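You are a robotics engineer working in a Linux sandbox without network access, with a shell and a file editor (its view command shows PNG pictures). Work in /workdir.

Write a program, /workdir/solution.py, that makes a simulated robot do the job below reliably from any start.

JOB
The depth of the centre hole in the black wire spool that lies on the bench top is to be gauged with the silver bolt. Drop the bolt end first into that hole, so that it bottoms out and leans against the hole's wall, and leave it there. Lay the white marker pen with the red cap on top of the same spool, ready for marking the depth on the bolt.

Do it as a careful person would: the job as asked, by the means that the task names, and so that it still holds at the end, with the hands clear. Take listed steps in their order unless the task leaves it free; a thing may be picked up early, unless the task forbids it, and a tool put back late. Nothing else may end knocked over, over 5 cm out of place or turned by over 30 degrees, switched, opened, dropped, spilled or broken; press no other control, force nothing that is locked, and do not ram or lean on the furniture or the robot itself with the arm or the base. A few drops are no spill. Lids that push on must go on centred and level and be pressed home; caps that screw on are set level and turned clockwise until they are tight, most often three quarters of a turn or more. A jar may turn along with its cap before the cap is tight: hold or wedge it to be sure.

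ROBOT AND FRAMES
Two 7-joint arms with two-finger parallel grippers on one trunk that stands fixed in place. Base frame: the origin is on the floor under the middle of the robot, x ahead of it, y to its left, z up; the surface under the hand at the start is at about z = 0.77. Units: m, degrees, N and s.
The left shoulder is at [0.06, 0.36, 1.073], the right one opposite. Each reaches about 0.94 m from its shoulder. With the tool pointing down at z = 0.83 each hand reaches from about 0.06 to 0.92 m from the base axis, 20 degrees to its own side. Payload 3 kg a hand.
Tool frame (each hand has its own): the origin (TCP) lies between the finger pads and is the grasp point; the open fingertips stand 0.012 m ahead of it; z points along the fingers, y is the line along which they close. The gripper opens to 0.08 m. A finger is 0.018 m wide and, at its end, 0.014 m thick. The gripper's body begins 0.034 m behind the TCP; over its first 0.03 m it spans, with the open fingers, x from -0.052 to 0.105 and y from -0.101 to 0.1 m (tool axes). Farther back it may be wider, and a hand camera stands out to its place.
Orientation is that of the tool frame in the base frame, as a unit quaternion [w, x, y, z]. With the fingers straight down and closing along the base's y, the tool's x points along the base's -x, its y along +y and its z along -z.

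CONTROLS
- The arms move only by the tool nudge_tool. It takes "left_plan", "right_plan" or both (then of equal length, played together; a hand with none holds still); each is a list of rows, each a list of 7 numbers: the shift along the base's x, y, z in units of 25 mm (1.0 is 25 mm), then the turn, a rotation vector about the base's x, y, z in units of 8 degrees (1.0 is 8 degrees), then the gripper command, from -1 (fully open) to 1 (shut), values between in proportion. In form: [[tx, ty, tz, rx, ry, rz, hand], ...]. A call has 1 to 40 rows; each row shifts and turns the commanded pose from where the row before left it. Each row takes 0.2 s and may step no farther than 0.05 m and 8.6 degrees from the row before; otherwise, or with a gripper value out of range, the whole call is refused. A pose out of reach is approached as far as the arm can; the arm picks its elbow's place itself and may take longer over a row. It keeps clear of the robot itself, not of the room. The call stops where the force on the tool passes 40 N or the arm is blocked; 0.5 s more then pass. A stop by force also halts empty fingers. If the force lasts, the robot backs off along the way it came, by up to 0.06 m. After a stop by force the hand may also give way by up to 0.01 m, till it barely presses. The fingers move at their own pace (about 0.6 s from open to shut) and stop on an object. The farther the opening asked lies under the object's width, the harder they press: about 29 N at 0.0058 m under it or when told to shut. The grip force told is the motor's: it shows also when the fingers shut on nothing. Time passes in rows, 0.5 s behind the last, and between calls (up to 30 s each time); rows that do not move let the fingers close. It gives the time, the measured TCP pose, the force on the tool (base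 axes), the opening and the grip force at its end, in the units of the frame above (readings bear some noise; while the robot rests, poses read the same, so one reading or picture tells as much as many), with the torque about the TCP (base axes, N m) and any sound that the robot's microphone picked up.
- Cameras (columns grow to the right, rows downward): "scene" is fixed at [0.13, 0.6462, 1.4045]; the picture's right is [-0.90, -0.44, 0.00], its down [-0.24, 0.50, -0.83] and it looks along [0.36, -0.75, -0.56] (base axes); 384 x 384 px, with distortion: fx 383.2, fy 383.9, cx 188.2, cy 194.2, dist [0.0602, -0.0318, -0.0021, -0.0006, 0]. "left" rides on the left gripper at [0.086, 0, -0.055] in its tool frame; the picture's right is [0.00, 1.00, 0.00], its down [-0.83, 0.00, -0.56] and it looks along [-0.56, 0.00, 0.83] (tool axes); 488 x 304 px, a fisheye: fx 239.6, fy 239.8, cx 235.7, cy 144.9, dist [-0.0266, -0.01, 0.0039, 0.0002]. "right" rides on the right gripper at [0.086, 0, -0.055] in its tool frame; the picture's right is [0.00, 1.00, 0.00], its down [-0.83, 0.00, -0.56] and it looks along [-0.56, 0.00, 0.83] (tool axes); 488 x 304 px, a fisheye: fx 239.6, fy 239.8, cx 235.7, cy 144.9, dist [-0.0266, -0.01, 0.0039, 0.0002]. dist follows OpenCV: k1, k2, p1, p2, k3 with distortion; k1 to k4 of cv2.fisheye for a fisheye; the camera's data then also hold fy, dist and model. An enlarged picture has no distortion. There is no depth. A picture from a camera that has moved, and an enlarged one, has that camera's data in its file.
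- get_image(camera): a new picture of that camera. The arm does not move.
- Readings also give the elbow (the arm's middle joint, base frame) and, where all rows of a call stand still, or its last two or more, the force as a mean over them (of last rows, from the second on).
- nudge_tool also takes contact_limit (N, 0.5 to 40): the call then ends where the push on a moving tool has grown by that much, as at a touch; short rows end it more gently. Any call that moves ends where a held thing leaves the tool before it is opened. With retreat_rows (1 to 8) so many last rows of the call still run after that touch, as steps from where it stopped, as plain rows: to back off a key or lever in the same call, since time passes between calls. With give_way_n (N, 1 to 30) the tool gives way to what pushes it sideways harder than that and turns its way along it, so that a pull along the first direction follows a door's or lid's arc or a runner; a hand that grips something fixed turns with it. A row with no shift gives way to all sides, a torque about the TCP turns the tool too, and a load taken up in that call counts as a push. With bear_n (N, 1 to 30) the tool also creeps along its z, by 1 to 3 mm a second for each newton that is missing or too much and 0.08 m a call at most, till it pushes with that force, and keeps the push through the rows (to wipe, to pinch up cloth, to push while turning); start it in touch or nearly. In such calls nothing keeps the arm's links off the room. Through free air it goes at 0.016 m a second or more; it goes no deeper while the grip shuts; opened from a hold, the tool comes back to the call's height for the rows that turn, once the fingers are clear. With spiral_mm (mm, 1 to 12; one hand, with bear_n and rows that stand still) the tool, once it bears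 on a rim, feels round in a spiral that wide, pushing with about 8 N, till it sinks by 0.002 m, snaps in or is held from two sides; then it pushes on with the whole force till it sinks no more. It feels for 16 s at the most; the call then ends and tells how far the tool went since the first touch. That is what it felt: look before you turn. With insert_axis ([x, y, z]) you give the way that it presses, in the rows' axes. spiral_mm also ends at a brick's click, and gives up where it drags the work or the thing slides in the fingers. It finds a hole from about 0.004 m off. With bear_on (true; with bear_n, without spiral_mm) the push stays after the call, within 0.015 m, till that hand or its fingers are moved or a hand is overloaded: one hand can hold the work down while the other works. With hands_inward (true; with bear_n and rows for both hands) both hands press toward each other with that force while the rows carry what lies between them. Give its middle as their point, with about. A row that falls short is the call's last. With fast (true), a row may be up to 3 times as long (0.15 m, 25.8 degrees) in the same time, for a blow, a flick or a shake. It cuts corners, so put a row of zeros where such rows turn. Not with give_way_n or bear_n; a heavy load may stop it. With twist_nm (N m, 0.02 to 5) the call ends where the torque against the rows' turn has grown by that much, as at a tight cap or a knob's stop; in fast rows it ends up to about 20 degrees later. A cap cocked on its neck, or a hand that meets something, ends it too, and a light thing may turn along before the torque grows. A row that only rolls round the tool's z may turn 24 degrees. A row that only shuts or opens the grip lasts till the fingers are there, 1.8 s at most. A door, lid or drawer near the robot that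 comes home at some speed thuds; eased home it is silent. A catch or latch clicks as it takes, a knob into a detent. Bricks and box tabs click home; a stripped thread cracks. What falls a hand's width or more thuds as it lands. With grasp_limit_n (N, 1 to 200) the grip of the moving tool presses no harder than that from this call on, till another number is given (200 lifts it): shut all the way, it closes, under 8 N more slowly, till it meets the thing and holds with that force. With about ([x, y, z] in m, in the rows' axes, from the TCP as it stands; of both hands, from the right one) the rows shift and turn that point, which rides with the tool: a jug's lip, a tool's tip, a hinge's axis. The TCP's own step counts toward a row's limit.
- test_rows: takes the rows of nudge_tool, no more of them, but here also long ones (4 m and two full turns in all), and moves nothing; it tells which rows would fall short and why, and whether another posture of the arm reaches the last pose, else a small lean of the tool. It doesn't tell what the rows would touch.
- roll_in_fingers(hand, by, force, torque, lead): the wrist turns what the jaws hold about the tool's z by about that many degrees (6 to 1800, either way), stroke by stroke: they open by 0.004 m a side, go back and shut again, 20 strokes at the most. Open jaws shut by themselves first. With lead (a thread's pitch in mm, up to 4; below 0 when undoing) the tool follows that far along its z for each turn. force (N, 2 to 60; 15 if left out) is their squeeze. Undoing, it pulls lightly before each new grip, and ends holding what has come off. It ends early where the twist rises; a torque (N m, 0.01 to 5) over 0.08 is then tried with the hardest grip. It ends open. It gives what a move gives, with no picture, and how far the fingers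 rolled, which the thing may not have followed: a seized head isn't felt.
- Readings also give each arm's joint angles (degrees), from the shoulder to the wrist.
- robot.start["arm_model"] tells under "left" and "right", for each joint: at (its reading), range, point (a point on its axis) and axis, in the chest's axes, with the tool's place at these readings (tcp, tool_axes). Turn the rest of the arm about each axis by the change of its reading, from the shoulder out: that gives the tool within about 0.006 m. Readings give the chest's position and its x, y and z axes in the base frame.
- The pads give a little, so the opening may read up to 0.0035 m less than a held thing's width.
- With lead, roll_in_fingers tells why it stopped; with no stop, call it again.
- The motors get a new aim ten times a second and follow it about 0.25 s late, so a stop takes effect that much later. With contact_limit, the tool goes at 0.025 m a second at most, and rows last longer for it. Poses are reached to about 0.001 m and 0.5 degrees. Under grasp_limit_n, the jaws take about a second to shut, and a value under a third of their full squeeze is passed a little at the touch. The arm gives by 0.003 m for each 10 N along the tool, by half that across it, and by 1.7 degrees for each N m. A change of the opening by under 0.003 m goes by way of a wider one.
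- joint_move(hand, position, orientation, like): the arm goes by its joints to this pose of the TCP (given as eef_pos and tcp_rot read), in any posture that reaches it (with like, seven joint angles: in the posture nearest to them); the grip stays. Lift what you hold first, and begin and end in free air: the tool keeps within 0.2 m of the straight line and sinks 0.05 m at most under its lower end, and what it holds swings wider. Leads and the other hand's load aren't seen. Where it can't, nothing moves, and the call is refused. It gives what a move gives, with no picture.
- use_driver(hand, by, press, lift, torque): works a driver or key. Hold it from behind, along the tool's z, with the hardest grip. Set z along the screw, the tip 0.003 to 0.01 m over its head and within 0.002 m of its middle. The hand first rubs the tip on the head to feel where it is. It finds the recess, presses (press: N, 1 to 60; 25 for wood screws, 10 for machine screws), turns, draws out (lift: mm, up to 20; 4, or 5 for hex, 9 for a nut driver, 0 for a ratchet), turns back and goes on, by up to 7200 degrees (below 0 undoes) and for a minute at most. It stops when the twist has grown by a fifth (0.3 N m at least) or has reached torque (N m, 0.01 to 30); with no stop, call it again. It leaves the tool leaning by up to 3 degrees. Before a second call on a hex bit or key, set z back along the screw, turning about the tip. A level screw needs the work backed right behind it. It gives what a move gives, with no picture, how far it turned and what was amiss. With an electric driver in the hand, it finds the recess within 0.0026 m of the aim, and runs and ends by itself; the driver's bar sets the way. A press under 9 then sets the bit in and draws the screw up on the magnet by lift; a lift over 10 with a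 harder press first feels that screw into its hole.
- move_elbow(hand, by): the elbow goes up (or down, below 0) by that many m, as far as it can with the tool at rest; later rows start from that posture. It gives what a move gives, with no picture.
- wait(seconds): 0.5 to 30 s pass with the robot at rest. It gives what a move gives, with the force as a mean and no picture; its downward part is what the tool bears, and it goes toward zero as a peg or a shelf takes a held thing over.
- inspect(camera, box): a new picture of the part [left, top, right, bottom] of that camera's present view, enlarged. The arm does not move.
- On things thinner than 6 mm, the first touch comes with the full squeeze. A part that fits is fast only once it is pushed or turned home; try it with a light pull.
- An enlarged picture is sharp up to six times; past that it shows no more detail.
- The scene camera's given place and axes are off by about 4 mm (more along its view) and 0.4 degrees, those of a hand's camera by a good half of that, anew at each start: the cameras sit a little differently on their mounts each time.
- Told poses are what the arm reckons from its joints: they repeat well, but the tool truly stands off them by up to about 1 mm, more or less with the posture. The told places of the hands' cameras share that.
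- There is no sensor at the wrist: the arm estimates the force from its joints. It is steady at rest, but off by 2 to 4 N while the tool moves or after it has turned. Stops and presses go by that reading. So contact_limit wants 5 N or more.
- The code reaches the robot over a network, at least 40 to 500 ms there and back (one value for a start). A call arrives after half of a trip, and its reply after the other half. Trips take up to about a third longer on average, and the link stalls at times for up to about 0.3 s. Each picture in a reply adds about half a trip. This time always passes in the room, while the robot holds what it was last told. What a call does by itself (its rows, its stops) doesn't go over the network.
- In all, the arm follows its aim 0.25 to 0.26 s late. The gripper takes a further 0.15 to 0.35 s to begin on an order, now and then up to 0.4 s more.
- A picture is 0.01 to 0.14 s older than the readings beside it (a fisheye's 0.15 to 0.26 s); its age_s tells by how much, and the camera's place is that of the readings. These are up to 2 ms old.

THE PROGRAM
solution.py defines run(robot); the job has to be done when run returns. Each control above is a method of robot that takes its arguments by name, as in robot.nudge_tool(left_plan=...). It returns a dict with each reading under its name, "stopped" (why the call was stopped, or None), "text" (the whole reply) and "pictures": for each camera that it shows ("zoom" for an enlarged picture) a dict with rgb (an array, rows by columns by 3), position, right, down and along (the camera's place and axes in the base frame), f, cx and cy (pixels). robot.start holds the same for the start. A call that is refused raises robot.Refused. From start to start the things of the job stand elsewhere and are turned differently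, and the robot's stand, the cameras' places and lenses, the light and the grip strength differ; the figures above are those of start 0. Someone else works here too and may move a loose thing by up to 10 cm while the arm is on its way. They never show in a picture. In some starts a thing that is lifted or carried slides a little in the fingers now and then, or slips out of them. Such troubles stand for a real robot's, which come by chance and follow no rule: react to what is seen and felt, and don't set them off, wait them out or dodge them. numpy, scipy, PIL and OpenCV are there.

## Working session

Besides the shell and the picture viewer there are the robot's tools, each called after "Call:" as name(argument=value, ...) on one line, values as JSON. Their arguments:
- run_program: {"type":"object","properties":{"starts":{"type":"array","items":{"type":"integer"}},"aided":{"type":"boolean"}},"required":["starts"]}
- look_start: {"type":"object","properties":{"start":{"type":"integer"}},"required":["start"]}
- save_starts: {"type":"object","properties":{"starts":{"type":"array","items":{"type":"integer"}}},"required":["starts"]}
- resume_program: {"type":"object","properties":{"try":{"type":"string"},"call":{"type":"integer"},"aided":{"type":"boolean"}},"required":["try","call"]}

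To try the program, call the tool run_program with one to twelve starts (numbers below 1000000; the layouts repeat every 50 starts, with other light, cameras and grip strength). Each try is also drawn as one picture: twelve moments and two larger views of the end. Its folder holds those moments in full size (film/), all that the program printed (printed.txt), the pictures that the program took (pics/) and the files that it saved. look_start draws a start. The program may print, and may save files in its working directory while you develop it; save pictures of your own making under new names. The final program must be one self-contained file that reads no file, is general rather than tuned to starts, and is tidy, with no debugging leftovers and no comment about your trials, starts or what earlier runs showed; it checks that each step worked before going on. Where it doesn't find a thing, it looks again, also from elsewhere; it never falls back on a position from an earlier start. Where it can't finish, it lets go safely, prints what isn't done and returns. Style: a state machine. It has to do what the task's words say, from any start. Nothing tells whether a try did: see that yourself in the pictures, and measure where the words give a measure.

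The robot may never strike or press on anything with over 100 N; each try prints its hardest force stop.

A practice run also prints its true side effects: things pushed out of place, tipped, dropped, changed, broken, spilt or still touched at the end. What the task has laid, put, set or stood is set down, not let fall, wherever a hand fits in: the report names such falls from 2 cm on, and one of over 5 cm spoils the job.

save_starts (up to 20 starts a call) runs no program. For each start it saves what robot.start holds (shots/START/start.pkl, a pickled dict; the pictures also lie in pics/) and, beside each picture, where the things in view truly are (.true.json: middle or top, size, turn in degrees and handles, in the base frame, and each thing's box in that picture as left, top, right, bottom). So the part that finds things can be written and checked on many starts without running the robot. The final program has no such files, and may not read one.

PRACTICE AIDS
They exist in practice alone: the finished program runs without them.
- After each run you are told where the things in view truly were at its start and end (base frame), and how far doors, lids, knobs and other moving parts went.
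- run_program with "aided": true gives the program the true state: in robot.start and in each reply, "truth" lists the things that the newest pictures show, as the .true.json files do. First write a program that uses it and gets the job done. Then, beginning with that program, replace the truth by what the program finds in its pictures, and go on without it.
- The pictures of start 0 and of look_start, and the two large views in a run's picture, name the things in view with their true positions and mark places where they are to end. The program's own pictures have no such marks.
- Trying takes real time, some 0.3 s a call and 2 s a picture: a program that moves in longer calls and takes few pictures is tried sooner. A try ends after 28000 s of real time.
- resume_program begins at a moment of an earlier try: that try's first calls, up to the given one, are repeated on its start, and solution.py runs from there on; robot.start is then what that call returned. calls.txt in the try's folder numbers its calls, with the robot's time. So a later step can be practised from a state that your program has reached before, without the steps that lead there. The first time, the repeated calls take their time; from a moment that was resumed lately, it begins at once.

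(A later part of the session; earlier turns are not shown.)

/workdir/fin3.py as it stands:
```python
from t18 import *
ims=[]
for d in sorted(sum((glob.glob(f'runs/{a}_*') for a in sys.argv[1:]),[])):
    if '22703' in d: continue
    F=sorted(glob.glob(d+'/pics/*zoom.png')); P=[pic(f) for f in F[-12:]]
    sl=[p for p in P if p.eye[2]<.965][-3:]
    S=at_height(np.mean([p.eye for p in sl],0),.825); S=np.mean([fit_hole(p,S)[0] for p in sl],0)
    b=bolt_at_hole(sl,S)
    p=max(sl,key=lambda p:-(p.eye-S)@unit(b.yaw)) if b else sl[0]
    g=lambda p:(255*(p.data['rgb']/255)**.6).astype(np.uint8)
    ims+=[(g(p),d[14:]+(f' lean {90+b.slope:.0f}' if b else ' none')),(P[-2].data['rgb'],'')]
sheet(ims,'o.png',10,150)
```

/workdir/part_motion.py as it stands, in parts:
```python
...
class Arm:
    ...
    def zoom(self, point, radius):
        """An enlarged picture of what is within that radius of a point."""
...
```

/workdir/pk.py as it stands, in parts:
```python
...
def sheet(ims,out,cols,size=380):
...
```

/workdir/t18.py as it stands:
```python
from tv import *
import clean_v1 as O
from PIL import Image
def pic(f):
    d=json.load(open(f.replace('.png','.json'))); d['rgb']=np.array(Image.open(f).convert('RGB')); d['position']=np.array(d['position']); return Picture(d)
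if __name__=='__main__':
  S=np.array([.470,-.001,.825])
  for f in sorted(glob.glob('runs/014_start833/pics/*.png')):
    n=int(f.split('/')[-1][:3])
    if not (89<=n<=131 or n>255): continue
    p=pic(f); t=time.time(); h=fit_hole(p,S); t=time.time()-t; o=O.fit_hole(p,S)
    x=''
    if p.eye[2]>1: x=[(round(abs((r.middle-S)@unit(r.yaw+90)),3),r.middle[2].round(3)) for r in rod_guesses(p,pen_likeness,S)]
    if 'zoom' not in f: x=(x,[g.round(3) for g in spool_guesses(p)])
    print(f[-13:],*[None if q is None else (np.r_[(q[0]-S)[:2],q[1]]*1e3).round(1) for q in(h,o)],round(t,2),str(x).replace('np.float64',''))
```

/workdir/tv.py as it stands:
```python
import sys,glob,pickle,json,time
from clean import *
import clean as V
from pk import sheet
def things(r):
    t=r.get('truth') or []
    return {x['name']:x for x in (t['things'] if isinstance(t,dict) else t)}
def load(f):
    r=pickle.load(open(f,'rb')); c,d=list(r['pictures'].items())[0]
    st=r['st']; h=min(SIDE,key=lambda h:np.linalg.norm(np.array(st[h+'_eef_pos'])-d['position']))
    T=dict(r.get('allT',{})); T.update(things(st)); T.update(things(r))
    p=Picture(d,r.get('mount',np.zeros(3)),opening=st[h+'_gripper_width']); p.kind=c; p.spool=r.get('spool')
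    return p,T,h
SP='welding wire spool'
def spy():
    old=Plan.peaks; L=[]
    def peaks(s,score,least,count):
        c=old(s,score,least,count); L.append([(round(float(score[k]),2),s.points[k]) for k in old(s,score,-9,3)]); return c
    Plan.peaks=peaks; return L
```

Call:
run_program(starts=[24100,24201,24302,24404,24505,24606,24707,24808,24909,25011,25113,25214])

```text
start 24100: the program ran to its end; ended at 287 s after 145 calls; force stops 0; side effects: none; picture: runs/042_start24100/film.png
truly, at the start (base frame, m): bolt middle [0.548, 0.254, 0.779], turned 70.0 degrees; welding wire spool middle [0.48, 0.05, 0.797], turned -90.0 degrees; marker pen middle [0.42, -0.208, 0.779], turned 17.0 degrees; aluminium test plate middle [0.68, 0.275, 0.773], turned -92.0 degrees; abrasive sponge middle [0.615, -0.22, 0.786]; gas nozzle middle [0.7, 0.062, 0.788], turned -145.0 degrees; torch trigger middle [0.707, -0.133, 0.788], slid to -0.0 (shut 0.0, open 0.005); welding torch middle [0.711, -0.101, 0.788], turned -145.0 degrees; pliers middle [0.622, 0.509, 0.778], turned -94.0 degrees; wire brush middle [0.725, 0.5, 0.79], turned -86.0 degrees; rusty steel flat bar middle [0.8, 0.365, 0.772], turned -90.0 degrees
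truly, at the end (base frame, m): bolt middle [0.486, 0.045, 0.799], turned 116.0 degrees; welding wire spool middle [0.48, 0.05, 0.797], turned -90.0 degrees; marker pen middle [0.469, 0.09, 0.834], turned 15.0 degrees; pliers middle [0.622, 0.509, 0.778], turned -94.0 degrees
truly, parts that move: torch trigger slides from 0 (shut) to 5 (open) mm: -0 at the start, -0 to -0 on the way, -0 at the end; front push clamp lever turns from 0 (shut) to 72 (open) degrees: -0 at the start, -0 to -0 on the way, -0 at the end; front push clamp link turns from 0 (shut) to 36 (open) degrees: -0 at the start, -0 to -0 on the way, -0 at the end; arc switch turns from 0 (shut) to 60 (open) degrees: 0 at the start, 0 to 0 on the way, 0 at the end
drop_bolt: the held thing slipped out
Done: the bolt leans in the hole and the pen lies on the spool.

start 24201: the program ran to its end; ended at 221 s after 108 calls; force stops 0; side effects: none; picture: runs/042_start24201/film.png
truly, at the start (base frame, m): bolt middle [0.51, 0.447, 0.779], turned 109.0 degrees; welding wire spool middle [0.48, 0.05, 0.797], turned -90.0 degrees; marker pen middle [0.409, -0.105, 0.779], turned 5.0 degrees; torch trigger middle [0.707, -0.133, 0.788], slid to -0.0 (shut 0.0, open 0.005); welding torch middle [0.711, -0.101, 0.788], turned -145.0 degrees; pliers middle [0.622, 0.509, 0.778], turned -94.0 degrees; abrasive sponge middle [0.615, -0.22, 0.786]; wire brush middle [0.725, 0.5, 0.79], turned -86.0 degrees; arc switch middle [0.688, 0.685, 0.832], turned to 0.0 degrees (shut 0.0, open 60.0); gas nozzle middle [0.7, 0.062, 0.788], turned -145.0 degrees; aluminium test plate middle [0.68, 0.275, 0.773], turned -92.0 degrees; front push clamp lever middle [0.927, 0.143, 0.969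], turned to -0.0 degrees (shut 0.0, open 72.0); front push clamp link middle [0.939, 0.143, 0.938], turned to -0.0 degrees (shut 0.0, open 36.0)
truly, at the end (base frame, m): bolt middle [0.48, 0.06, 0.798], turned -90.0 degrees; welding wire spool middle [0.48, 0.05, 0.797], turned -90.0 degrees; marker pen middle [0.479, 0.006, 0.834], turned 0.0 degrees; pliers middle [0.622, 0.509, 0.778], turned -94.0 degrees
truly, parts that move: torch trigger slides from 0 (shut) to 5 (open) mm: -0 at the start, -0 to -0 on the way, -0 at the end; arc switch turns from 0 (shut) to 60 (open) degrees: 0 at the start, 0 to 0 on the way, 0 at the end; front push clamp lever turns from 0 (shut) to 72 (open) degrees: -0 at the start, -0 to -0 on the way, -0 at the end; front push clamp link turns from 0 (shut) to 36 (open) degrees: -0 at the start, -0 to -0 on the way, -0 at the end; work lamp switch turns from 0 (shut) to 60 (open) degrees: 60 at the start, 60 to 60 on the way, 60 at the end
The bolt has moved.
Done: the bolt leans in the hole and the pen lies on the spool.

start 24302: the program ran to its end; ended at 368 s after 175 calls; force stops 0; side effects: none; picture: runs/042_start24302/film.png
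truly, at the start (base frame, m): bolt middle [0.495, 0.348, 0.779], turned 92.0 degrees; welding wire spool middle [0.53, 0.05, 0.797], turned -90.0 degrees; marker pen middle [0.529, -0.137, 0.779], turned 63.0 degrees; abrasive sponge middle [0.665, -0.22, 0.786]; torch trigger middle [0.757, -0.133, 0.788], slid to -0.0 (shut 0.0, open 0.005); welding torch middle [0.761, -0.101, 0.788], turned -145.0 degrees; gas nozzle middle [0.75, 0.062, 0.788], turned -145.0 degrees; aluminium test plate middle [0.73, 0.275, 0.773], turned -92.0 degrees; wire brush middle [0.775, 0.5, 0.79], turned -86.0 degrees; pliers middle [0.672, 0.509, 0.778], turned -94.0 degrees; rusty steel flat bar middle [0.85, 0.365, 0.772], turned -90.0 degrees; front push clamp lever middle [0.977, 0.143, 0.969], turned to -0.0 degrees (shut 0.0, open 72.0)
truly, at the end (base frame, m): bolt middle [0.522, 0.048, 0.799], turned 52.0 degrees; welding wire spool middle [0.53, 0.05, 0.797], turned -90.0 degrees; marker pen middle [0.568, 0.027, 0.834], turned 60.0 degrees; pliers middle [0.672, 0.509, 0.778], turned -94.0 degrees
truly, parts that move: torch trigger slides from 0 (shut) to 5 (open) mm: -0 at the start, -0 to -0 on the way, -0 at the end; front push clamp lever turns from 0 (shut) to 72 (open) degrees: -0 at the start, -0 to -0 on the way, -0 at the end; front push clamp link turns from 0 (shut) to 36 (open) degrees: -0 at the start, -0 to -0 on the way, -0 at the end; arc switch turns from 0 (shut) to 60 (open) degrees: 0 at the start, 0 to 0 on the way, 0 at the end; front push clamp plunger slides from 0 (shut) to 35 (open) mm: 0.7 at the start, 0.7 to 0.7 on the way, 0.7 at the end
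pick_bolt: the held thing slipped out
drop_bolt: the held thing slipped out
Done: the bolt leans in the hole and the pen lies on the spool.

start 24404: the program ran to its end; ended at 361 s after 155 calls; force stops 0; side effects: none; picture: runs/042_start24404/film.png
truly, at the start (base frame, m): bolt middle [0.605, 0.355, 0.779], turned 92.0 degrees; welding wire spool middle [0.503, 0.106, 0.797], turned 88.0 degrees; marker pen middle [0.503, -0.185, 0.779], turned 41.0 degrees; pliers middle [0.722, 0.509, 0.778], turned -94.0 degrees; abrasive sponge middle [0.715, -0.22, 0.786]; aluminium test plate middle [0.78, 0.275, 0.773], turned -92.0 degrees; torch trigger middle [0.807, -0.133, 0.788], slid to -0.0 (shut 0.0, open 0.005); wire brush middle [0.825, 0.5, 0.79], turned -86.0 degrees; welding torch middle [0.811, -0.101, 0.788], turned -145.0 degrees; gas nozzle middle [0.8, 0.062, 0.788], turned -145.0 degrees
truly, at the end (base frame, m): bolt middle [0.508, 0.098, 0.798], turned 118.0 degrees; welding wire spool middle [0.503, 0.106, 0.797], turned 88.0 degrees; marker pen middle [0.473, 0.134, 0.834], turned 45.0 degrees
truly, parts that move: torch trigger slides from 0 (shut) to 5 (open) mm: -0 at the start, -0 to -0 on the way, -0 at the end; arc switch turns from 0 (shut) to 60 (open) degrees: 0 at the start, 0 to 0 on the way, 0 at the end; front push clamp lever turns from 0 (shut) to 72 (open) degrees: -0 at the start, -0 to -0 on the way, -0 at the end; front push clamp link turns from 0 (shut) to 36 (open) degrees: -0 at the start, -0 to -0 on the way, -0 at the end; work lamp switch turns from 0 (shut) to 60 (open) degrees: 60 at the start, 60 to 60 on the way, 60 at the end
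drop_bolt: the held thing slipped out
lay_pen: the held thing slipped out
Done: the bolt leans in the hole and the pen lies on the spool.

start 24505: the program ran to its end; ended at 247 s after 123 calls; force stops 0; side effects: none; picture: runs/042_start24505/film.png
truly, at the start (base frame, m): bolt middle [0.529, 0.151, 0.779], turned 122.0 degrees; welding wire spool middle [0.52, -0.123, 0.797], turned 3.0 degrees; marker pen middle [0.474, -0.332, 0.779], turned 22.0 degrees; abrasive sponge middle [0.715, -0.32, 0.786]; torch trigger middle [0.807, -0.233, 0.788], slid to -0.0 (shut 0.0, open 0.005); welding torch middle [0.811, -0.201, 0.788], turned -145.0 degrees; aluminium test plate middle [0.78, 0.175, 0.773], turned -92.0 degrees
truly, at the end (base frame, m): bolt middle [0.521, -0.131, 0.799], turned 67.0 degrees; welding wire spool middle [0.52, -0.123, 0.797], turned 3.0 degrees; marker pen middle [0.498, -0.087, 0.834], turned 30.0 degrees
truly, parts that move: torch trigger slides from 0 (shut) to 5 (open) mm: -0 at the start, -0 to -0 on the way, -0 at the end
The bolt has moved.
Done: the bolt leans in the hole and the pen lies on the spool.

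start 24606: the program ran to its end; ended at 213 s after 111 calls; force stops 0; side effects: none; picture: runs/042_start24606/film.png
truly, at the start (base frame, m): bolt middle [0.585, 0.097, 0.779], turned -67.0 degrees; welding wire spool middle [0.404, -0.011, 0.797], turned 103.0 degrees; marker pen middle [0.393, -0.207, 0.779], turned 10.0 degrees; aluminium test plate middle [0.68, 0.225, 0.773], turned -92.0 degrees; abrasive sponge middle [0.615, -0.27, 0.786]; gas nozzle middle [0.7, 0.012, 0.788], turned -145.0 degrees; front push clamp lever middle [0.927, 0.093, 0.969], turned to -0.0 degrees (shut 0.0, open 72.0); front push clamp link middle [0.939, 0.093, 0.938], turned to -0.0 degrees (shut 0.0, open 36.0); rusty steel flat bar middle [0.8, 0.315, 0.772], turned -90.0 degrees; torch trigger middle [0.707, -0.183, 0.788], slid to -0.0 (shut 0.0, open 0.005); welding torch middle [0.711, -0.151, 0.788], turned -145.0 degrees; wire brush middle [0.725, 0.45, 0.79], turned -86.0 degrees; pliers middle [0.622, 0.46, 0.778], turned -94.0 degrees
truly, at the end (base frame, m): bolt middle [0.403, -0.014, 0.799], turned 59.0 degrees; welding wire spool middle [0.404, -0.011, 0.797], turned 102.0 degrees; marker pen middle [0.404, 0.032, 0.835], turned 0.0 degrees; pliers middle [0.622, 0.46, 0.778], turned -94.0 degrees; abrasive sponge middle [0.615, -0.27, 0.786]; arc switch middle [0.688, 0.635, 0.832], turned to 0.0 degrees (shut 0.0, open 60.0)
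truly, parts that move: front push clamp lever turns from 0 (shut) to 72 (open) degrees: -0 at the start, -0 to -0 on the way, -0 at the end; front push clamp link turns from 0 (shut) to 36 (open) degrees: -0 at the start, -0 to -0 on the way, -0 at the end; torch trigger slides from 0 (shut) to 5 (open) mm: -0 at the start, -0 to -0 on the way, -0 at the end; arc switch turns from 0 (shut) to 60 (open) degrees: 0 at the start, 0 to 0 on the way, 0 at the end
The pen has moved.
Done: the bolt leans in the hole and the pen lies on the spool.

start 24707: the program ran to its end; ended at 291 s after 116 calls; force stops 0; side effects: none; picture: runs/042_start24707/film.png
truly, at the start (base frame, m): bolt middle [0.58, 0.248, 0.779], turned 122.0 degrees; welding wire spool middle [0.41, 0.032, 0.797], turned 86.0 degrees; marker pen middle [0.428, -0.269, 0.779], turned -26.0 degrees; aluminium test plate middle [0.68, 0.225, 0.773], turned -92.0 degrees; wire brush middle [0.725, 0.45, 0.79], turned -86.0 degrees; pliers middle [0.622, 0.46, 0.778], turned -94.0 degrees; abrasive sponge middle [0.615, -0.27, 0.786]; rusty steel flat bar middle [0.8, 0.315, 0.772], turned -90.0 degrees; front push clamp lever middle [0.927, 0.093, 0.969], turned to -0.0 degrees (shut 0.0, open 72.0); front push clamp link middle [0.939, 0.093, 0.938], turned to -0.0 degrees (shut 0.0, open 36.0); torch trigger middle [0.707, -0.183, 0.788], slid to -0.0 (shut 0.0, open 0.005); gas nozzle middle [0.7, 0.012, 0.788], turned -145.0 degrees; welding torch middle [0.711, -0.151, 0.788], turned -145.0 degrees; arc switch middle [0.688, 0.635, 0.832], turned to 0.0 degrees (shut 0.0, open 60.0)
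truly, at the end (base frame, m): bolt middle [0.405, 0.028, 0.799], turned 47.0 degrees; welding wire spool middle [0.41, 0.032, 0.797], turned 86.0 degrees; marker pen middle [0.44, 0.0, 0.834], turned 45.0 degrees; pliers middle [0.622, 0.46, 0.778], turned -94.0 degrees; abrasive sponge middle [0.615, -0.27, 0.786]; arc switch middle [0.688, 0.635, 0.832], turned to 0.0 degrees (shut 0.0, open 60.0)
truly, parts that move: front push clamp lever turns from 0 (shut) to 72 (open) degrees: -0 at the start, -0 to -0 on the way, -0 at the end; front push clamp link turns from 0 (shut) to 36 (open) degrees: -0 at the start, -0 to -0 on the way, -0 at the end; torch trigger slides from 0 (shut) to 5 (open) mm: -0 at the start, -0 to -0 on the way, -0 at the end; arc switch turns from 0 (shut) to 60 (open) degrees: 0 at the start, 0 to 0 on the way, 0 at the end
Done: the bolt leans in the hole and the pen lies on the spool.

start 24808: the program ran to its end; ended at 256 s after 126 calls; force stops 0; side effects: none; picture: runs/042_start24808/film.png
truly, at the start (base frame, m): bolt middle [0.477, 0.295, 0.779], turned -90.0 degrees; welding wire spool middle [0.53, 0.0, 0.797], turned -90.0 degrees; marker pen middle [0.509, -0.19, 0.779], turned -143.0 degrees; abrasive sponge middle [0.665, -0.27, 0.786]; aluminium test plate middle [0.73, 0.225, 0.773], turned -92.0 degrees; torch trigger middle [0.757, -0.183, 0.788], slid to -0.0 (shut 0.0, open 0.005); welding torch middle [0.761, -0.151, 0.788], turned -145.0 degrees; pliers middle [0.672, 0.459, 0.778], turned -94.0 degrees; wire brush middle [0.775, 0.45, 0.79], turned -86.0 degrees; gas nozzle middle [0.75, 0.012, 0.788], turned -145.0 degrees; rusty steel flat bar middle [0.85, 0.315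, 0.772], turned -90.0 degrees
truly, at the end (base frame, m): bolt middle [0.524, -0.003, 0.799], turned 56.0 degrees; welding wire spool middle [0.53, 0.0, 0.797], turned -90.0 degrees; marker pen middle [0.561, -0.029, 0.834], turned -135.0 degrees; pliers middle [0.672, 0.459, 0.778], turned -94.0 degrees
truly, parts that move: torch trigger slides from 0 (shut) to 5 (open) mm: -0 at the start, -0 to -0 on the way, -0 at the end; arc switch turns from 0 (shut) to 60 (open) degrees: 0 at the start, 0 to 0 on the way, 0 at the end
drop_bolt: the held thing slipped out
Done: the bolt leans in the hole and the pen lies on the spool.

start 24909: the program ran to its end; ended at 437 s after 202 calls; force stops 0; side effects: none; picture: runs/042_start24909/film.png
truly, at the start (base frame, m): bolt middle [0.589, 0.243, 0.779], turned 0.0 degrees; welding wire spool middle [0.45, 0.045, 0.797], turned -2.0 degrees; marker pen middle [0.521, -0.206, 0.779], turned 126.0 degrees; abrasive sponge middle [0.665, -0.27, 0.786]; torch trigger middle [0.757, -0.183, 0.788], slid to -0.0 (shut 0.0, open 0.005); welding torch middle [0.761, -0.151, 0.788], turned -145.0 degrees; aluminium test plate middle [0.73, 0.225, 0.773], turned -92.0 degrees; gas nozzle middle [0.75, 0.012, 0.788], turned -145.0 degrees; pliers middle [0.672, 0.459, 0.778], turned -94.0 degrees; wire brush middle [0.775, 0.45, 0.79], turned -86.0 degrees
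truly, at the end (base frame, m): bolt middle [0.459, 0.051, 0.799], turned -141.0 degrees; welding wire spool middle [0.45, 0.045, 0.797], turned -2.0 degrees; marker pen middle [0.415, 0.023, 0.834], turned 120.0 degrees; pliers middle [0.672, 0.459, 0.778], turned -94.0 degrees
truly, parts that move: torch trigger slides from 0 (shut) to 5 (open) mm: -0 at the start, -0 to -0 on the way, -0 at the end; front push clamp lever turns from 0 (shut) to 72 (open) degrees: -0 at the start, -0 to -0 on the way, -0 at the end; front push clamp link turns from 0 (shut) to 36 (open) degrees: -0 at the start, -0 to -0 on the way, -0 at the end; arc switch turns from 0 (shut) to 60 (open) degrees: 0 at the start, 0 to 0 on the way, 0 at the end
drop_bolt: the held thing slipped out
free_bolt: the held thing slipped out
lay_pen: the held thing slipped out
Done: the bolt leans in the hole and the pen lies on the spool.

start 25011: the program ran to its end; ended at 296 s after 144 calls; force stops 0; side effects: none; picture: runs/042_start25011/film.png
truly, at the start (base frame, m): bolt middle [0.453, 0.286, 0.779], turned -93.0 degrees; welding wire spool middle [0.417, -0.001, 0.797], turned -3.0 degrees; marker pen middle [0.416, -0.258, 0.779], turned 159.0 degrees; aluminium test plate middle [0.68, 0.225, 0.773], turned -92.0 degrees; abrasive sponge middle [0.615, -0.27, 0.786]; pliers middle [0.622, 0.459, 0.778], turned -94.0 degrees; torch trigger middle [0.707, -0.183, 0.788], slid to -0.0 (shut 0.0, open 0.005); gas nozzle middle [0.7, 0.012, 0.788], turned -145.0 degrees; wire brush middle [0.725, 0.45, 0.79], turned -86.0 degrees; welding torch middle [0.711, -0.151, 0.788], turned -145.0 degrees; rusty steel flat bar middle [0.8, 0.315, 0.772], turned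 -90.0 degrees
truly, at the end (base frame, m): bolt middle [0.41, -0.008, 0.798], turned 45.0 degrees; welding wire spool middle [0.417, -0.001, 0.797], turned -3.0 degrees; marker pen middle [0.448, -0.031, 0.834], turned -135.0 degrees; pliers middle [0.622, 0.459, 0.778], turned -94.0 degrees; abrasive sponge middle [0.615, -0.27, 0.786]; arc switch middle [0.688, 0.635, 0.832], turned to 0.0 degrees (shut 0.0, open 60.0)
truly, parts that move: torch trigger slides from 0 (shut) to 5 (open) mm: -0 at the start, -0 to -0 on the way, -0 at the end; arc switch turns from 0 (shut) to 60 (open) degrees: 0 at the start, 0 to 0 on the way, 0 at the end; front push clamp lever turns from 0 (shut) to 72 (open) degrees: -0 at the start, -0 to -0 on the way, -0 at the end; front push clamp link turns from 0 (shut) to 36 (open) degrees: -0 at the start, -0 to -0 on the way, -0 at the end
drop_bolt: the held thing slipped out
Done: the bolt leans in the hole and the pen lies on the spool.

start 25113: the program ran to its end; ended at 279 s after 144 calls; force stops 0; side effects: none; picture: runs/042_start25113/film.png
truly, at the start (base frame, m): bolt middle [0.453, 0.265, 0.779], turned -60.0 degrees; welding wire spool middle [0.458, 0.09, 0.797], turned 0.0 degrees; marker pen middle [0.493, -0.112, 0.779], turned -171.0 degrees; pliers middle [0.672, 0.509, 0.778], turned -94.0 degrees; aluminium test plate middle [0.73, 0.275, 0.773], turned -92.0 degrees; wire brush middle [0.775, 0.5, 0.79], turned -86.0 degrees; abrasive sponge middle [0.665, -0.22, 0.786]; torch trigger middle [0.757, -0.133, 0.788], slid to -0.0 (shut 0.0, open 0.005); welding torch middle [0.761, -0.101, 0.788], turned -145.0 degrees; rusty steel flat bar middle [0.85, 0.365,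 0.772], turned -90.0 degrees; arc switch middle [0.738, 0.685, 0.832], turned to 0.0 degrees (shut 0.0, open 60.0); gas nozzle middle [0.75, 0.062, 0.788], turned -145.0 degrees
truly, at the end (base frame, m): bolt middle [0.456, 0.084, 0.799], turned 68.0 degrees; welding wire spool middle [0.458, 0.09, 0.797], turned 0.0 degrees; marker pen middle [0.448, 0.134, 0.834], turned -165.0 degrees; pliers middle [0.672, 0.509, 0.778], turned -94.0 degrees
truly, parts that move: torch trigger slides from 0 (shut) to 5 (open) mm: -0 at the start, -0 to -0 on the way, -0 at the end; arc switch turns from 0 (shut) to 60 (open) degrees: 0 at the start, 0 to 0 on the way, 0 at the end
drop_bolt: the held thing slipped out
Done: the bolt leans in the hole and the pen lies on the spool.

start 25214: the program ran to its end; ended at 336 s after 153 calls; force stops 0; side effects: none; picture: runs/042_start25214/film.png
truly, at the start (base frame, m): bolt middle [0.523, 0.202, 0.779], turned 17.0 degrees; welding wire spool middle [0.48, -0.05, 0.797], turned -90.0 degrees; marker pen middle [0.435, -0.34, 0.779], turned -8.0 degrees; abrasive sponge middle [0.615, -0.32, 0.786]; aluminium test plate middle [0.68, 0.175, 0.773], turned -92.0 degrees; torch trigger middle [0.707, -0.233, 0.788], slid to -0.0 (shut 0.0, open 0.005); gas nozzle middle [0.7, -0.038, 0.788], turned -145.0 degrees; welding torch middle [0.711, -0.201, 0.788], turned -145.0 degrees; pliers middle [0.622, 0.41, 0.778], turned -94.0 degrees; wire brush middle [0.725, 0.4, 0.79], turned -86.0 degrees; rusty steel flat bar middle [0.8, 0.265, 0.772], turned -90.0 degrees; front push clamp lever middle [0.927, 0.043, 0.969], turned to -0.0 degrees (shut 0.0, open 72.0)
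truly, at the end (base frame, m): bolt middle [0.477, -0.056, 0.798], turned 53.0 degrees; welding wire spool middle [0.48, -0.05, 0.797], turned -90.0 degrees; marker pen middle [0.48, -0.008, 0.834], turned 0.0 degrees; pliers middle [0.622, 0.41, 0.778], turned -94.0 degrees; abrasive sponge middle [0.615, -0.32, 0.786]; arc switch middle [0.688, 0.585, 0.832], turned to 0.0 degrees (shut 0.0, open 60.0)
truly, parts that move: torch trigger slides from 0 (shut) to 5 (open) mm: -0 at the start, -0 to -0 on the way, -0 at the end; front push clamp lever turns from 0 (shut) to 72 (open) degrees: -0 at the start, -0 to -0 on the way, -0 at the end; front push clamp link turns from 0 (shut) to 36 (open) degrees: -0 at the start, -0 to -0 on the way, -0 at the end; arc switch turns from 0 (shut) to 60 (open) degrees: 0 at the start, 0 to 0 on the way, 0 at the end
drop_bolt: the held thing slipped out
drop_bolt: the held thing slipped out
Done: the bolt leans in the hole and the pen lies on the spool.
```

Call:
run_program(starts=[25315,25416,25517,25618,25719,25820,25921,26022,26123,26224,26326,26427])

```text
start 25315: the program ran to its end; ended at 265 s after 117 calls; force stops 0; side effects: none; picture: runs/043_start25315/film.png
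truly, at the start (base frame, m): bolt middle [0.625, 0.233, 0.779], turned 139.0 degrees; welding wire spool middle [0.58, 0.05, 0.797], turned -90.0 degrees; marker pen middle [0.587, -0.19, 0.779], turned 98.0 degrees; abrasive sponge middle [0.715, -0.22, 0.786]; torch trigger middle [0.807, -0.133, 0.788], slid to -0.0 (shut 0.0, open 0.005); welding torch middle [0.811, -0.101, 0.788], turned -145.0 degrees; aluminium test plate middle [0.78, 0.275, 0.773], turned -92.0 degrees; pliers middle [0.722, 0.509, 0.778], turned -94.0 degrees; gas nozzle middle [0.8, 0.062, 0.788], turned -145.0 degrees
truly, at the end (base frame, m): bolt middle [0.579, 0.06, 0.798], turned -83.0 degrees; welding wire spool middle [0.58, 0.05, 0.797], turned -90.0 degrees; marker pen middle [0.539, 0.038, 0.834], turned 105.0 degrees
truly, parts that move: torch trigger slides from 0 (shut) to 5 (open) mm: -0 at the start, -0 to -0 on the way, -0 at the end
Done: the bolt leans in the hole and the pen lies on the spool.

start 25416: the program ran to its end; ended at 272 s after 135 calls; force stops 0; side effects: none; picture: runs/043_start25416/film.png
truly, at the start (base frame, m): bolt middle [0.508, 0.115, 0.779], turned 142.0 degrees; welding wire spool middle [0.509, -0.128, 0.797], turned 87.0 degrees; marker pen middle [0.521, -0.33, 0.779], turned -160.0 degrees; abrasive sponge middle [0.715, -0.32, 0.786]
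truly, at the end (base frame, m): bolt middle [0.511, -0.134, 0.799], turned 120.0 degrees; welding wire spool middle [0.509, -0.128, 0.797], turned 87.0 degrees; marker pen middle [0.488, -0.089, 0.834], turned -150.0 degrees
truly, parts that move: torch trigger slides from 0 (shut) to 5 (open) mm: -0 at the start, -0 to -0 on the way, -0 at the end; front push clamp lever turns from 0 (shut) to 72 (open) degrees: -0 at the start, -0 to -0 on the way, -0 at the end; front push clamp link turns from 0 (shut) to 36 (open) degrees: -0 at the start, -0 to -0 on the way, -0 at the end
The bolt has moved.
free_bolt: the held thing slipped out
Done: the bolt leans in the hole and the pen lies on the spool.

start 25517: the program ran to its end; ended at 241 s after 110 calls; force stops 0; side effects: none; picture: runs/043_start25517/film.png
truly, at the start (base frame, m): bolt middle [0.47, 0.413, 0.779], turned -55.0 degrees; welding wire spool middle [0.489, 0.169, 0.797], turned 9.0 degrees; marker pen middle [0.425, -0.082, 0.779], turned -39.0 degrees; gas nozzle middle [0.75, 0.012, 0.788], turned -145.0 degrees; torch trigger middle [0.757, -0.183, 0.788], slid to -0.0 (shut 0.0, open 0.005); abrasive sponge middle [0.665, -0.27, 0.786]; welding torch middle [0.761, -0.151, 0.788], turned -145.0 degrees; pliers middle [0.672, 0.459, 0.778], turned -94.0 degrees; aluminium test plate middle [0.73, 0.225, 0.773], turned -92.0 degrees; front push clamp lever middle [0.977, 0.093, 0.969], turned to -0.0 degrees (shut 0.0, open 72.0); arc switch middle [0.738, 0.635, 0.832], turned to 0.0 degrees (shut 0.0, open 60.0)
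truly, at the end (base frame, m): bolt middle [0.49, 0.169, 0.793], turned -62.0 degrees; welding wire spool middle [0.489, 0.169, 0.797], turned 9.0 degrees; marker pen middle [0.457, 0.138, 0.834], turned -45.0 degrees; pliers middle [0.672, 0.459, 0.778], turned -94.0 degrees
truly, parts that move: torch trigger slides from 0 (shut) to 5 (open) mm: -0 at the start, -0 to -0 on the way, -0 at the end; front push clamp lever turns from 0 (shut) to 72 (open) degrees: -0 at the start, -0 to -0 on the way, -0 at the end; arc switch turns from 0 (shut) to 60 (open) degrees: 0 at the start, 0 to 0 on the way, 0 at the end; work lamp switch turns from 0 (shut) to 60 (open) degrees: 60 at the start, 60 to 60 on the way, 60 at the end
The bolt has moved.
Done: the bolt leans in the hole and the pen lies on the spool.

start 25618: the program ran to its end; ended at 211 s after 98 calls; force stops 0; side effects: none; picture: runs/043_start25618/film.png
truly, at the start (base frame, m): bolt middle [0.549, 0.157, 0.779], turned 18.0 degrees; welding wire spool middle [0.48, -0.05, 0.797], turned -90.0 degrees; marker pen middle [0.363, -0.303, 0.779], turned -76.0 degrees; abrasive sponge middle [0.615, -0.32, 0.786]; aluminium test plate middle [0.68, 0.175, 0.773], turned -92.0 degrees; wire brush middle [0.725, 0.4, 0.79], turned -86.0 degrees; rusty steel flat bar middle [0.8, 0.265, 0.772], turned -90.0 degrees; pliers middle [0.622, 0.409, 0.778], turned -94.0 degrees; torch trigger middle [0.707, -0.233, 0.788], slid to -0.0 (shut 0.0, open 0.005); front push clamp lever middle [0.927, 0.043, 0.969], turned to -0.0 degrees (shut 0.0, open 72.0); welding torch middle [0.711, -0.201, 0.788], turned -145.0 degrees; front push clamp link middle [0.939, 0.043, 0.938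], turned to -0.0 degrees (shut 0.0, open 36.0); gas nozzle middle [0.7, -0.038, 0.788], turned -145.0 degrees
truly, at the end (base frame, m): bolt middle [0.474, -0.044, 0.799], turned -15.0 degrees; welding wire spool middle [0.48, -0.05, 0.797], turned -90.0 degrees; marker pen middle [0.52, -0.039, 0.834], turned -75.0 degrees; pliers middle [0.622, 0.409, 0.778], turned -94.0 degrees; abrasive sponge middle [0.615, -0.32, 0.786]; arc switch middle [0.688, 0.585, 0.832], turned to 0.0 degrees (shut 0.0, open 60.0)
truly, parts that move: torch trigger slides from 0 (shut) to 5 (open) mm: -0 at the start, -0 to -0 on the way, -0 at the end; front push clamp lever turns from 0 (shut) to 72 (open) degrees: -0 at the start, -0 to -0 on the way, -0 at the end; front push clamp link turns from 0 (shut) to 36 (open) degrees: -0 at the start, -0 to -0 on the way, -0 at the end; arc switch turns from 0 (shut) to 60 (open) degrees: 0 at the start, 0 to 0 on the way, 0 at the end
Done: the bolt leans in the hole and the pen lies on the spool.

start 25719: the program ran to its end; ended at 213 s after 98 calls; force stops 0; side effects: none; picture: runs/043_start25719/film.png
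truly, at the start (base frame, m): bolt middle [0.486, 0.299, 0.779], turned 151.0 degrees; welding wire spool middle [0.48, 0.05, 0.797], turned -90.0 degrees; marker pen middle [0.416, -0.252, 0.779], turned 174.0 degrees; abrasive sponge middle [0.615, -0.22, 0.786]; aluminium test plate middle [0.68, 0.275, 0.773], turned -92.0 degrees; torch trigger middle [0.707, -0.133, 0.788], slid to -0.0 (shut 0.0, open 0.005); wire brush middle [0.725, 0.5, 0.79], turned -86.0 degrees; welding torch middle [0.711, -0.101, 0.788], turned -145.0 degrees; pliers middle [0.622, 0.509, 0.778], turned -94.0 degrees; rusty steel flat bar middle [0.8, 0.365, 0.772], turned -90.0 degrees; gas nozzle middle [0.7, 0.062, 0.788], turned -145.0 degrees; front push clamp lever middle [0.927, 0.143, 0.969], turned to -0.0 degrees (shut 0.0, open 72.0); arc switch middle [0.688, 0.685, 0.832], turned to 0.0 degrees (shut 0.0, open 60.0); front push clamp link middle [0.939, 0.143, 0.938], turned to -0.0 degrees (shut 0.0, open 36.0)
truly, at the end (base frame, m): bolt middle [0.476, 0.059, 0.799], turned -41.0 degrees; welding wire spool middle [0.48, 0.05, 0.797], turned -90.0 degrees; marker pen middle [0.482, 0.007, 0.834], turned -180.0 degrees; pliers middle [0.622, 0.509, 0.778], turned -94.0 degrees
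truly, parts that move: torch trigger slides from 0 (shut) to 5 (open) mm: -0 at the start, -0 to -0 on the way, -0 at the end; front push clamp lever turns from 0 (shut) to 72 (open) degrees: -0 at the start, -0 to -0 on the way, -0 at the end; arc switch turns from 0 (shut) to 60 (open) degrees: 0 at the start, 0 to 0 on the way, 0 at the end; front push clamp link turns from 0 (shut) to 36 (open) degrees: -0 at the start, -0 to -0 on the way, -0 at the end
Done: the bolt leans in the hole and the pen lies on the spool.

start 25820: the program ran to its end; ended at 555 s after 273 calls; force stops 0; side effects: none; picture: runs/043_start25820/film.png
truly, at the start (base frame, m): bolt middle [0.576, 0.261, 0.779], turned -77.0 degrees; welding wire spool middle [0.404, -0.015, 0.797], turned -9.0 degrees; marker pen middle [0.426, -0.326, 0.779], turned 18.0 degrees; aluminium test plate middle [0.68, 0.175, 0.773], turned -92.0 degrees; abrasive sponge middle [0.615, -0.32, 0.786]; gas nozzle middle [0.7, -0.038, 0.788], turned -145.0 degrees; wire brush middle [0.725, 0.4, 0.79], turned -86.0 degrees; front push clamp lever middle [0.927, 0.043, 0.969], turned to -0.0 degrees (shut 0.0, open 72.0); rusty steel flat bar middle [0.8, 0.265, 0.772], turned -90.0 degrees; front push clamp link middle [0.939, 0.043, 0.938], turned to -0.0 degrees (shut 0.0, open 36.0); pliers middle [0.622, 0.41, 0.778], turned -94.0 degrees; torch trigger middle [0.707, -0.233, 0.788], slid to -0.0 (shut 0.0, open 0.005); welding torch middle [0.711, -0.201, 0.788], turned -145.0 degrees
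truly, at the end (base frame, m): bolt middle [0.401, -0.019, 0.798], turned 78.0 degrees; welding wire spool middle [0.404, -0.015, 0.797], turned -9.0 degrees; marker pen middle [0.393, 0.026, 0.834], turned 15.0 degrees; pliers middle [0.622, 0.41, 0.778], turned -94.0 degrees; abrasive sponge middle [0.615, -0.32, 0.786]; arc switch middle [0.688, 0.585, 0.832], turned to 0.0 degrees (shut 0.0, open 60.0)
truly, parts that move: front push clamp lever turns from 0 (shut) to 72 (open) degrees: -0 at the start, -0 to -0 on the way, -0 at the end; front push clamp link turns from 0 (shut) to 36 (open) degrees: -0 at the start, -0 to -0 on the way, -0 at the end; torch trigger slides from 0 (shut) to 5 (open) mm: -0 at the start, -0 to -0 on the way, -0 at the end; arc switch turns from 0 (shut) to 60 (open) degrees: 0 at the start, 0 to 0 on the way, 0 at the end; work lamp switch turns from 0 (shut) to 60 (open) degrees: 60 at the start, 60 to 60 on the way, 60 at the end
The bolt has moved.
drop_bolt: the held thing slipped out
drop_bolt: the held thing slipped out
drop_bolt: the held thing slipped out
drop_bolt: the held thing slipped out
drop_bolt: the held thing slipped out
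lay_pen: the held thing slipped out
Done: the bolt leans in the hole and the pen lies on the spool.

start 25921: the program ran to its end; ended at 242 s after 118 calls; force stops 0; side effects: none; picture: runs/043_start25921/film.png
truly, at the start (base frame, m): bolt middle [0.738, 0.062, 0.779], turned 144.0 degrees; welding wire spool middle [0.487, 0.153, 0.797], turned -13.0 degrees; marker pen middle [0.415, -0.301, 0.779], turned 99.0 degrees; abrasive sponge middle [0.665, -0.32, 0.786]; torch trigger middle [0.757, -0.233, 0.788], slid to -0.0 (shut 0.0, open 0.005); welding torch middle [0.761, -0.201, 0.788], turned -145.0 degrees; pliers middle [0.672, 0.41, 0.778], turned -94.0 degrees; gas nozzle middle [0.75, -0.038, 0.788], turned -145.0 degrees; aluminium test plate middle [0.73, 0.175, 0.773], turned -92.0 degrees; wire brush middle [0.775, 0.4, 0.79], turned -86.0 degrees
truly, at the end (base frame, m): bolt middle [0.494, 0.15, 0.799], turned 125.0 degrees; welding wire spool middle [0.487, 0.153, 0.797], turned -13.0 degrees; marker pen middle [0.448, 0.14, 0.834], turned 105.0 degrees; pliers middle [0.672, 0.41, 0.778], turned -94.0 degrees; abrasive sponge middle [0.665, -0.32, 0.786]
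truly, parts that move: torch trigger slides from 0 (shut) to 5 (open) mm: -0 at the start, -0 to -0 on the way, -0 at the end; front push clamp lever turns from 0 (shut) to 72 (open) degrees: -0 at the start, -0 to -0 on the way, -0 at the end; front push clamp plunger slides from 0 (shut) to 35 (open) mm: 0.7 at the start, 0.7 to 0.7 on the way, 0.7 at the end; arc switch turns from 0 (shut) to 60 (open) degrees: 0 at the start, 0 to 0 on the way, 0 at the end
Done: the bolt leans in the hole and the pen lies on the spool.

start 26022: the program ran to its end; ended at 264 s after 132 calls; force stops 0; side effects: none; picture: runs/043_start26022/film.png
truly, at the start (base frame, m): bolt middle [0.519, 0.286, 0.779], turned 131.0 degrees; welding wire spool middle [0.58, -0.05, 0.797], turned -90.0 degrees; marker pen middle [0.553, -0.235, 0.779], turned -78.0 degrees; abrasive sponge middle [0.715, -0.32, 0.786]; torch trigger middle [0.807, -0.233, 0.788], slid to -0.0 (shut 0.0, open 0.005); welding torch middle [0.811, -0.201, 0.788], turned -145.0 degrees; aluminium test plate middle [0.78, 0.175, 0.773], turned -92.0 degrees; pliers middle [0.722, 0.409, 0.778], turned -94.0 degrees; gas nozzle middle [0.8, -0.038, 0.788], turned -145.0 degrees
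truly, at the end (base frame, m): bolt middle [0.58, -0.056, 0.799], turned 85.0 degrees; welding wire spool middle [0.58, -0.05, 0.797], turned -90.0 degrees; marker pen middle [0.536, -0.049, 0.834], turned -90.0 degrees
truly, parts that move: torch trigger slides from 0 (shut) to 5 (open) mm: -0 at the start, -0 to -0 on the way, -0 at the end; front push clamp lever turns from 0 (shut) to 72 (open) degrees: -0 at the start, -0 to -0 on the way, -0 at the end; front push clamp link turns from 0 (shut) to 36 (open) degrees: -0 at the start, -0 to -0 on the way, -0 at the end; work lamp switch turns from 0 (shut) to 60 (open) degrees: 60 at the start, 60 to 60 on the way, 60 at the end
The pen has moved.
Done: the bolt leans in the hole and the pen lies on the spool.

start 26123: the program ran to its end; ended at 385 s after 184 calls; force stops 0; side effects: none; picture: runs/043_start26123/film.png
truly, at the start (base frame, m): bolt middle [0.518, 0.352, 0.779], turned 161.0 degrees; welding wire spool middle [0.58, 0.0, 0.797], turned -90.0 degrees; marker pen middle [0.593, -0.241, 0.779], turned 92.0 degrees; abrasive sponge middle [0.715, -0.27, 0.786]; torch trigger middle [0.807, -0.183, 0.788], slid to -0.0 (shut 0.0, open 0.005); welding torch middle [0.811, -0.151, 0.788], turned -145.0 degrees; gas nozzle middle [0.8, 0.012, 0.788], turned -145.0 degrees
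truly, at the end (base frame, m): bolt middle [0.577, -0.006, 0.799], turned 57.0 degrees; welding wire spool middle [0.58, 0.0, 0.797], turned -90.0 degrees; marker pen middle [0.624, -0.001, 0.834], turned 90.0 degrees
truly, parts that move: torch trigger slides from 0 (shut) to 5 (open) mm: -0 at the start, -0 to -0 on the way, -0 at the end; arc switch turns from 0 (shut) to 60 (open) degrees: 0 at the start, 0 to 0 on the way, 0 at the end; work lamp switch turns from 0 (shut) to 60 (open) degrees: 60 at the start, 60 to 60 on the way, 60 at the end; front push clamp lever turns from 0 (shut) to 72 (open) degrees: -0 at the start, -0 to -0 on the way, -0 at the end
drop_bolt: the held thing slipped out
free_bolt: the held thing slipped out
The bolt has moved.
Done: the bolt leans in the hole and the pen lies on the spool.

start 26224: the program ran to its end; ended at 245 s after 109 calls; force stops 0; side effects: none; picture: runs/043_start26224/film.png
truly, at the start (base frame, m): bolt middle [0.461, 0.27, 0.779], turned -70.0 degrees; welding wire spool middle [0.458, 0.103, 0.797], turned 80.0 degrees; marker pen middle [0.416, -0.21, 0.779], turned -70.0 degrees; abrasive sponge middle [0.665, -0.27, 0.786]; torch trigger middle [0.757, -0.183, 0.788], slid to -0.0 (shut 0.0, open 0.005); welding torch middle [0.761, -0.151, 0.788], turned -145.0 degrees; gas nozzle middle [0.75, 0.012, 0.788], turned -145.0 degrees; pliers middle [0.672, 0.46, 0.778], turned -94.0 degrees; front push clamp lever middle [0.977, 0.093, 0.969], turned to -0.0 degrees (shut 0.0, open 72.0)
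truly, at the end (base frame, m): bolt middle [0.457, 0.099, 0.799], turned 54.0 degrees; welding wire spool middle [0.458, 0.103, 0.797], turned 80.0 degrees; marker pen middle [0.499, 0.114, 0.834], turned -75.0 degrees; pliers middle [0.672, 0.46, 0.778], turned -94.0 degrees
truly, parts that move: torch trigger slides from 0 (shut) to 5 (open) mm: -0 at the start, -0 to -0 on the way, -0 at the end; front push clamp lever turns from 0 (shut) to 72 (open) degrees: -0 at the start, -0 to -0 on the way, -0 at the end; arc switch turns from 0 (shut) to 60 (open) degrees: 0 at the start, 0 to 0 on the way, 0 at the end
The bolt has moved.
Done: the bolt leans in the hole and the pen lies on the spool.

start 26326: the program ran to its end; ended at 229 s after 109 calls; force stops 0; side effects: none; picture: runs/043_start26326/film.png
truly, at the start (base frame, m): bolt middle [0.58, 0.159, 0.779], turned -87.0 degrees; welding wire spool middle [0.462, -0.044, 0.797], turned 9.0 degrees; marker pen middle [0.441, -0.268, 0.779], turned 20.0 degrees; abrasive sponge middle [0.665, -0.27, 0.786]; aluminium test plate middle [0.73, 0.225, 0.773], turned -92.0 degrees; torch trigger middle [0.757, -0.183, 0.788], slid to -0.0 (shut 0.0, open 0.005)
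truly, at the end (base frame, m): bolt middle [0.458, -0.048, 0.799], turned 46.0 degrees; welding wire spool middle [0.462, -0.044, 0.797], turned 9.0 degrees; marker pen middle [0.493, -0.076, 0.834], turned 45.0 degrees; pliers middle [0.672, 0.46, 0.778], turned -94.0 degrees
truly, parts that move: torch trigger slides from 0 (shut) to 5 (open) mm: -0 at the start, -0 to -0 on the way, -0 at the end
The bolt has moved.
Done: the bolt leans in the hole and the pen lies on the spool.

start 26427: the program ran to its end; ended at 217 s after 98 calls; force stops 0; side effects: none; picture: runs/043_start26427/film.png
truly, at the start (base frame, m): bolt middle [0.507, 0.215, 0.779], turned 155.0 degrees; welding wire spool middle [0.48, 0.0, 0.797], turned -90.0 degrees; marker pen middle [0.369, -0.232, 0.779], turned -109.0 degrees; abrasive sponge middle [0.615, -0.27, 0.786]; torch trigger middle [0.707, -0.183, 0.788], slid to -0.0 (shut 0.0, open 0.005); welding torch middle [0.711, -0.151, 0.788], turned -145.0 degrees; aluminium test plate middle [0.68, 0.225, 0.773], turned -92.0 degrees; front push clamp lever middle [0.927, 0.093, 0.969], turned to -0.0 degrees (shut 0.0, open 72.0); front push clamp link middle [0.939, 0.093, 0.938], turned to -0.0 degrees (shut 0.0, open 36.0); gas nozzle middle [0.7, 0.012, 0.788], turned -145.0 degrees; rusty steel flat bar middle [0.8, 0.315, 0.772], turned -90.0 degrees; wire brush middle [0.725, 0.45, 0.79], turned -86.0 degrees; pliers middle [0.622, 0.459, 0.778], turned -94.0 degrees
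truly, at the end (base frame, m): bolt middle [0.487, 0.007, 0.799], turned -154.0 degrees; welding wire spool middle [0.48, 0.0, 0.797], turned -90.0 degrees; marker pen middle [0.437, 0.012, 0.834], turned -105.0 degrees; pliers middle [0.622, 0.459, 0.778], turned -94.0 degrees; abrasive sponge middle [0.615, -0.27, 0.786]
truly, parts that move: torch trigger slides from 0 (shut) to 5 (open) mm: -0 at the start, -0 to -0 on the way, -0 at the end; front push clamp lever turns from 0 (shut) to 72 (open) degrees: -0 at the start, -0 to -0 on the way, -0 at the end; front push clamp link turns from 0 (shut) to 36 (open) degrees: -0 at the start, -0 to -0 on the way, -0 at the end; arc switch turns from 0 (shut) to 60 (open) degrees: 0 at the start, 0 to 0 on the way, 0 at the end
Done: the bolt leans in the hole and the pen lies on the spool.
```

```bash
cd /workdir; python3 fin3.py 041 042 043; python3 - <<'E'
from t18 import *
F=sorted(glob.glob('runs/043_start25517/pics/*zoom.png')); P=[pic(f) for f in F[-6:-2]]
sheet([((255*(p.data['rgb']/255)**.5).astype(np.uint8),'') for p in P],'o2.png',4,380)
E
```

```text
(no output)
```

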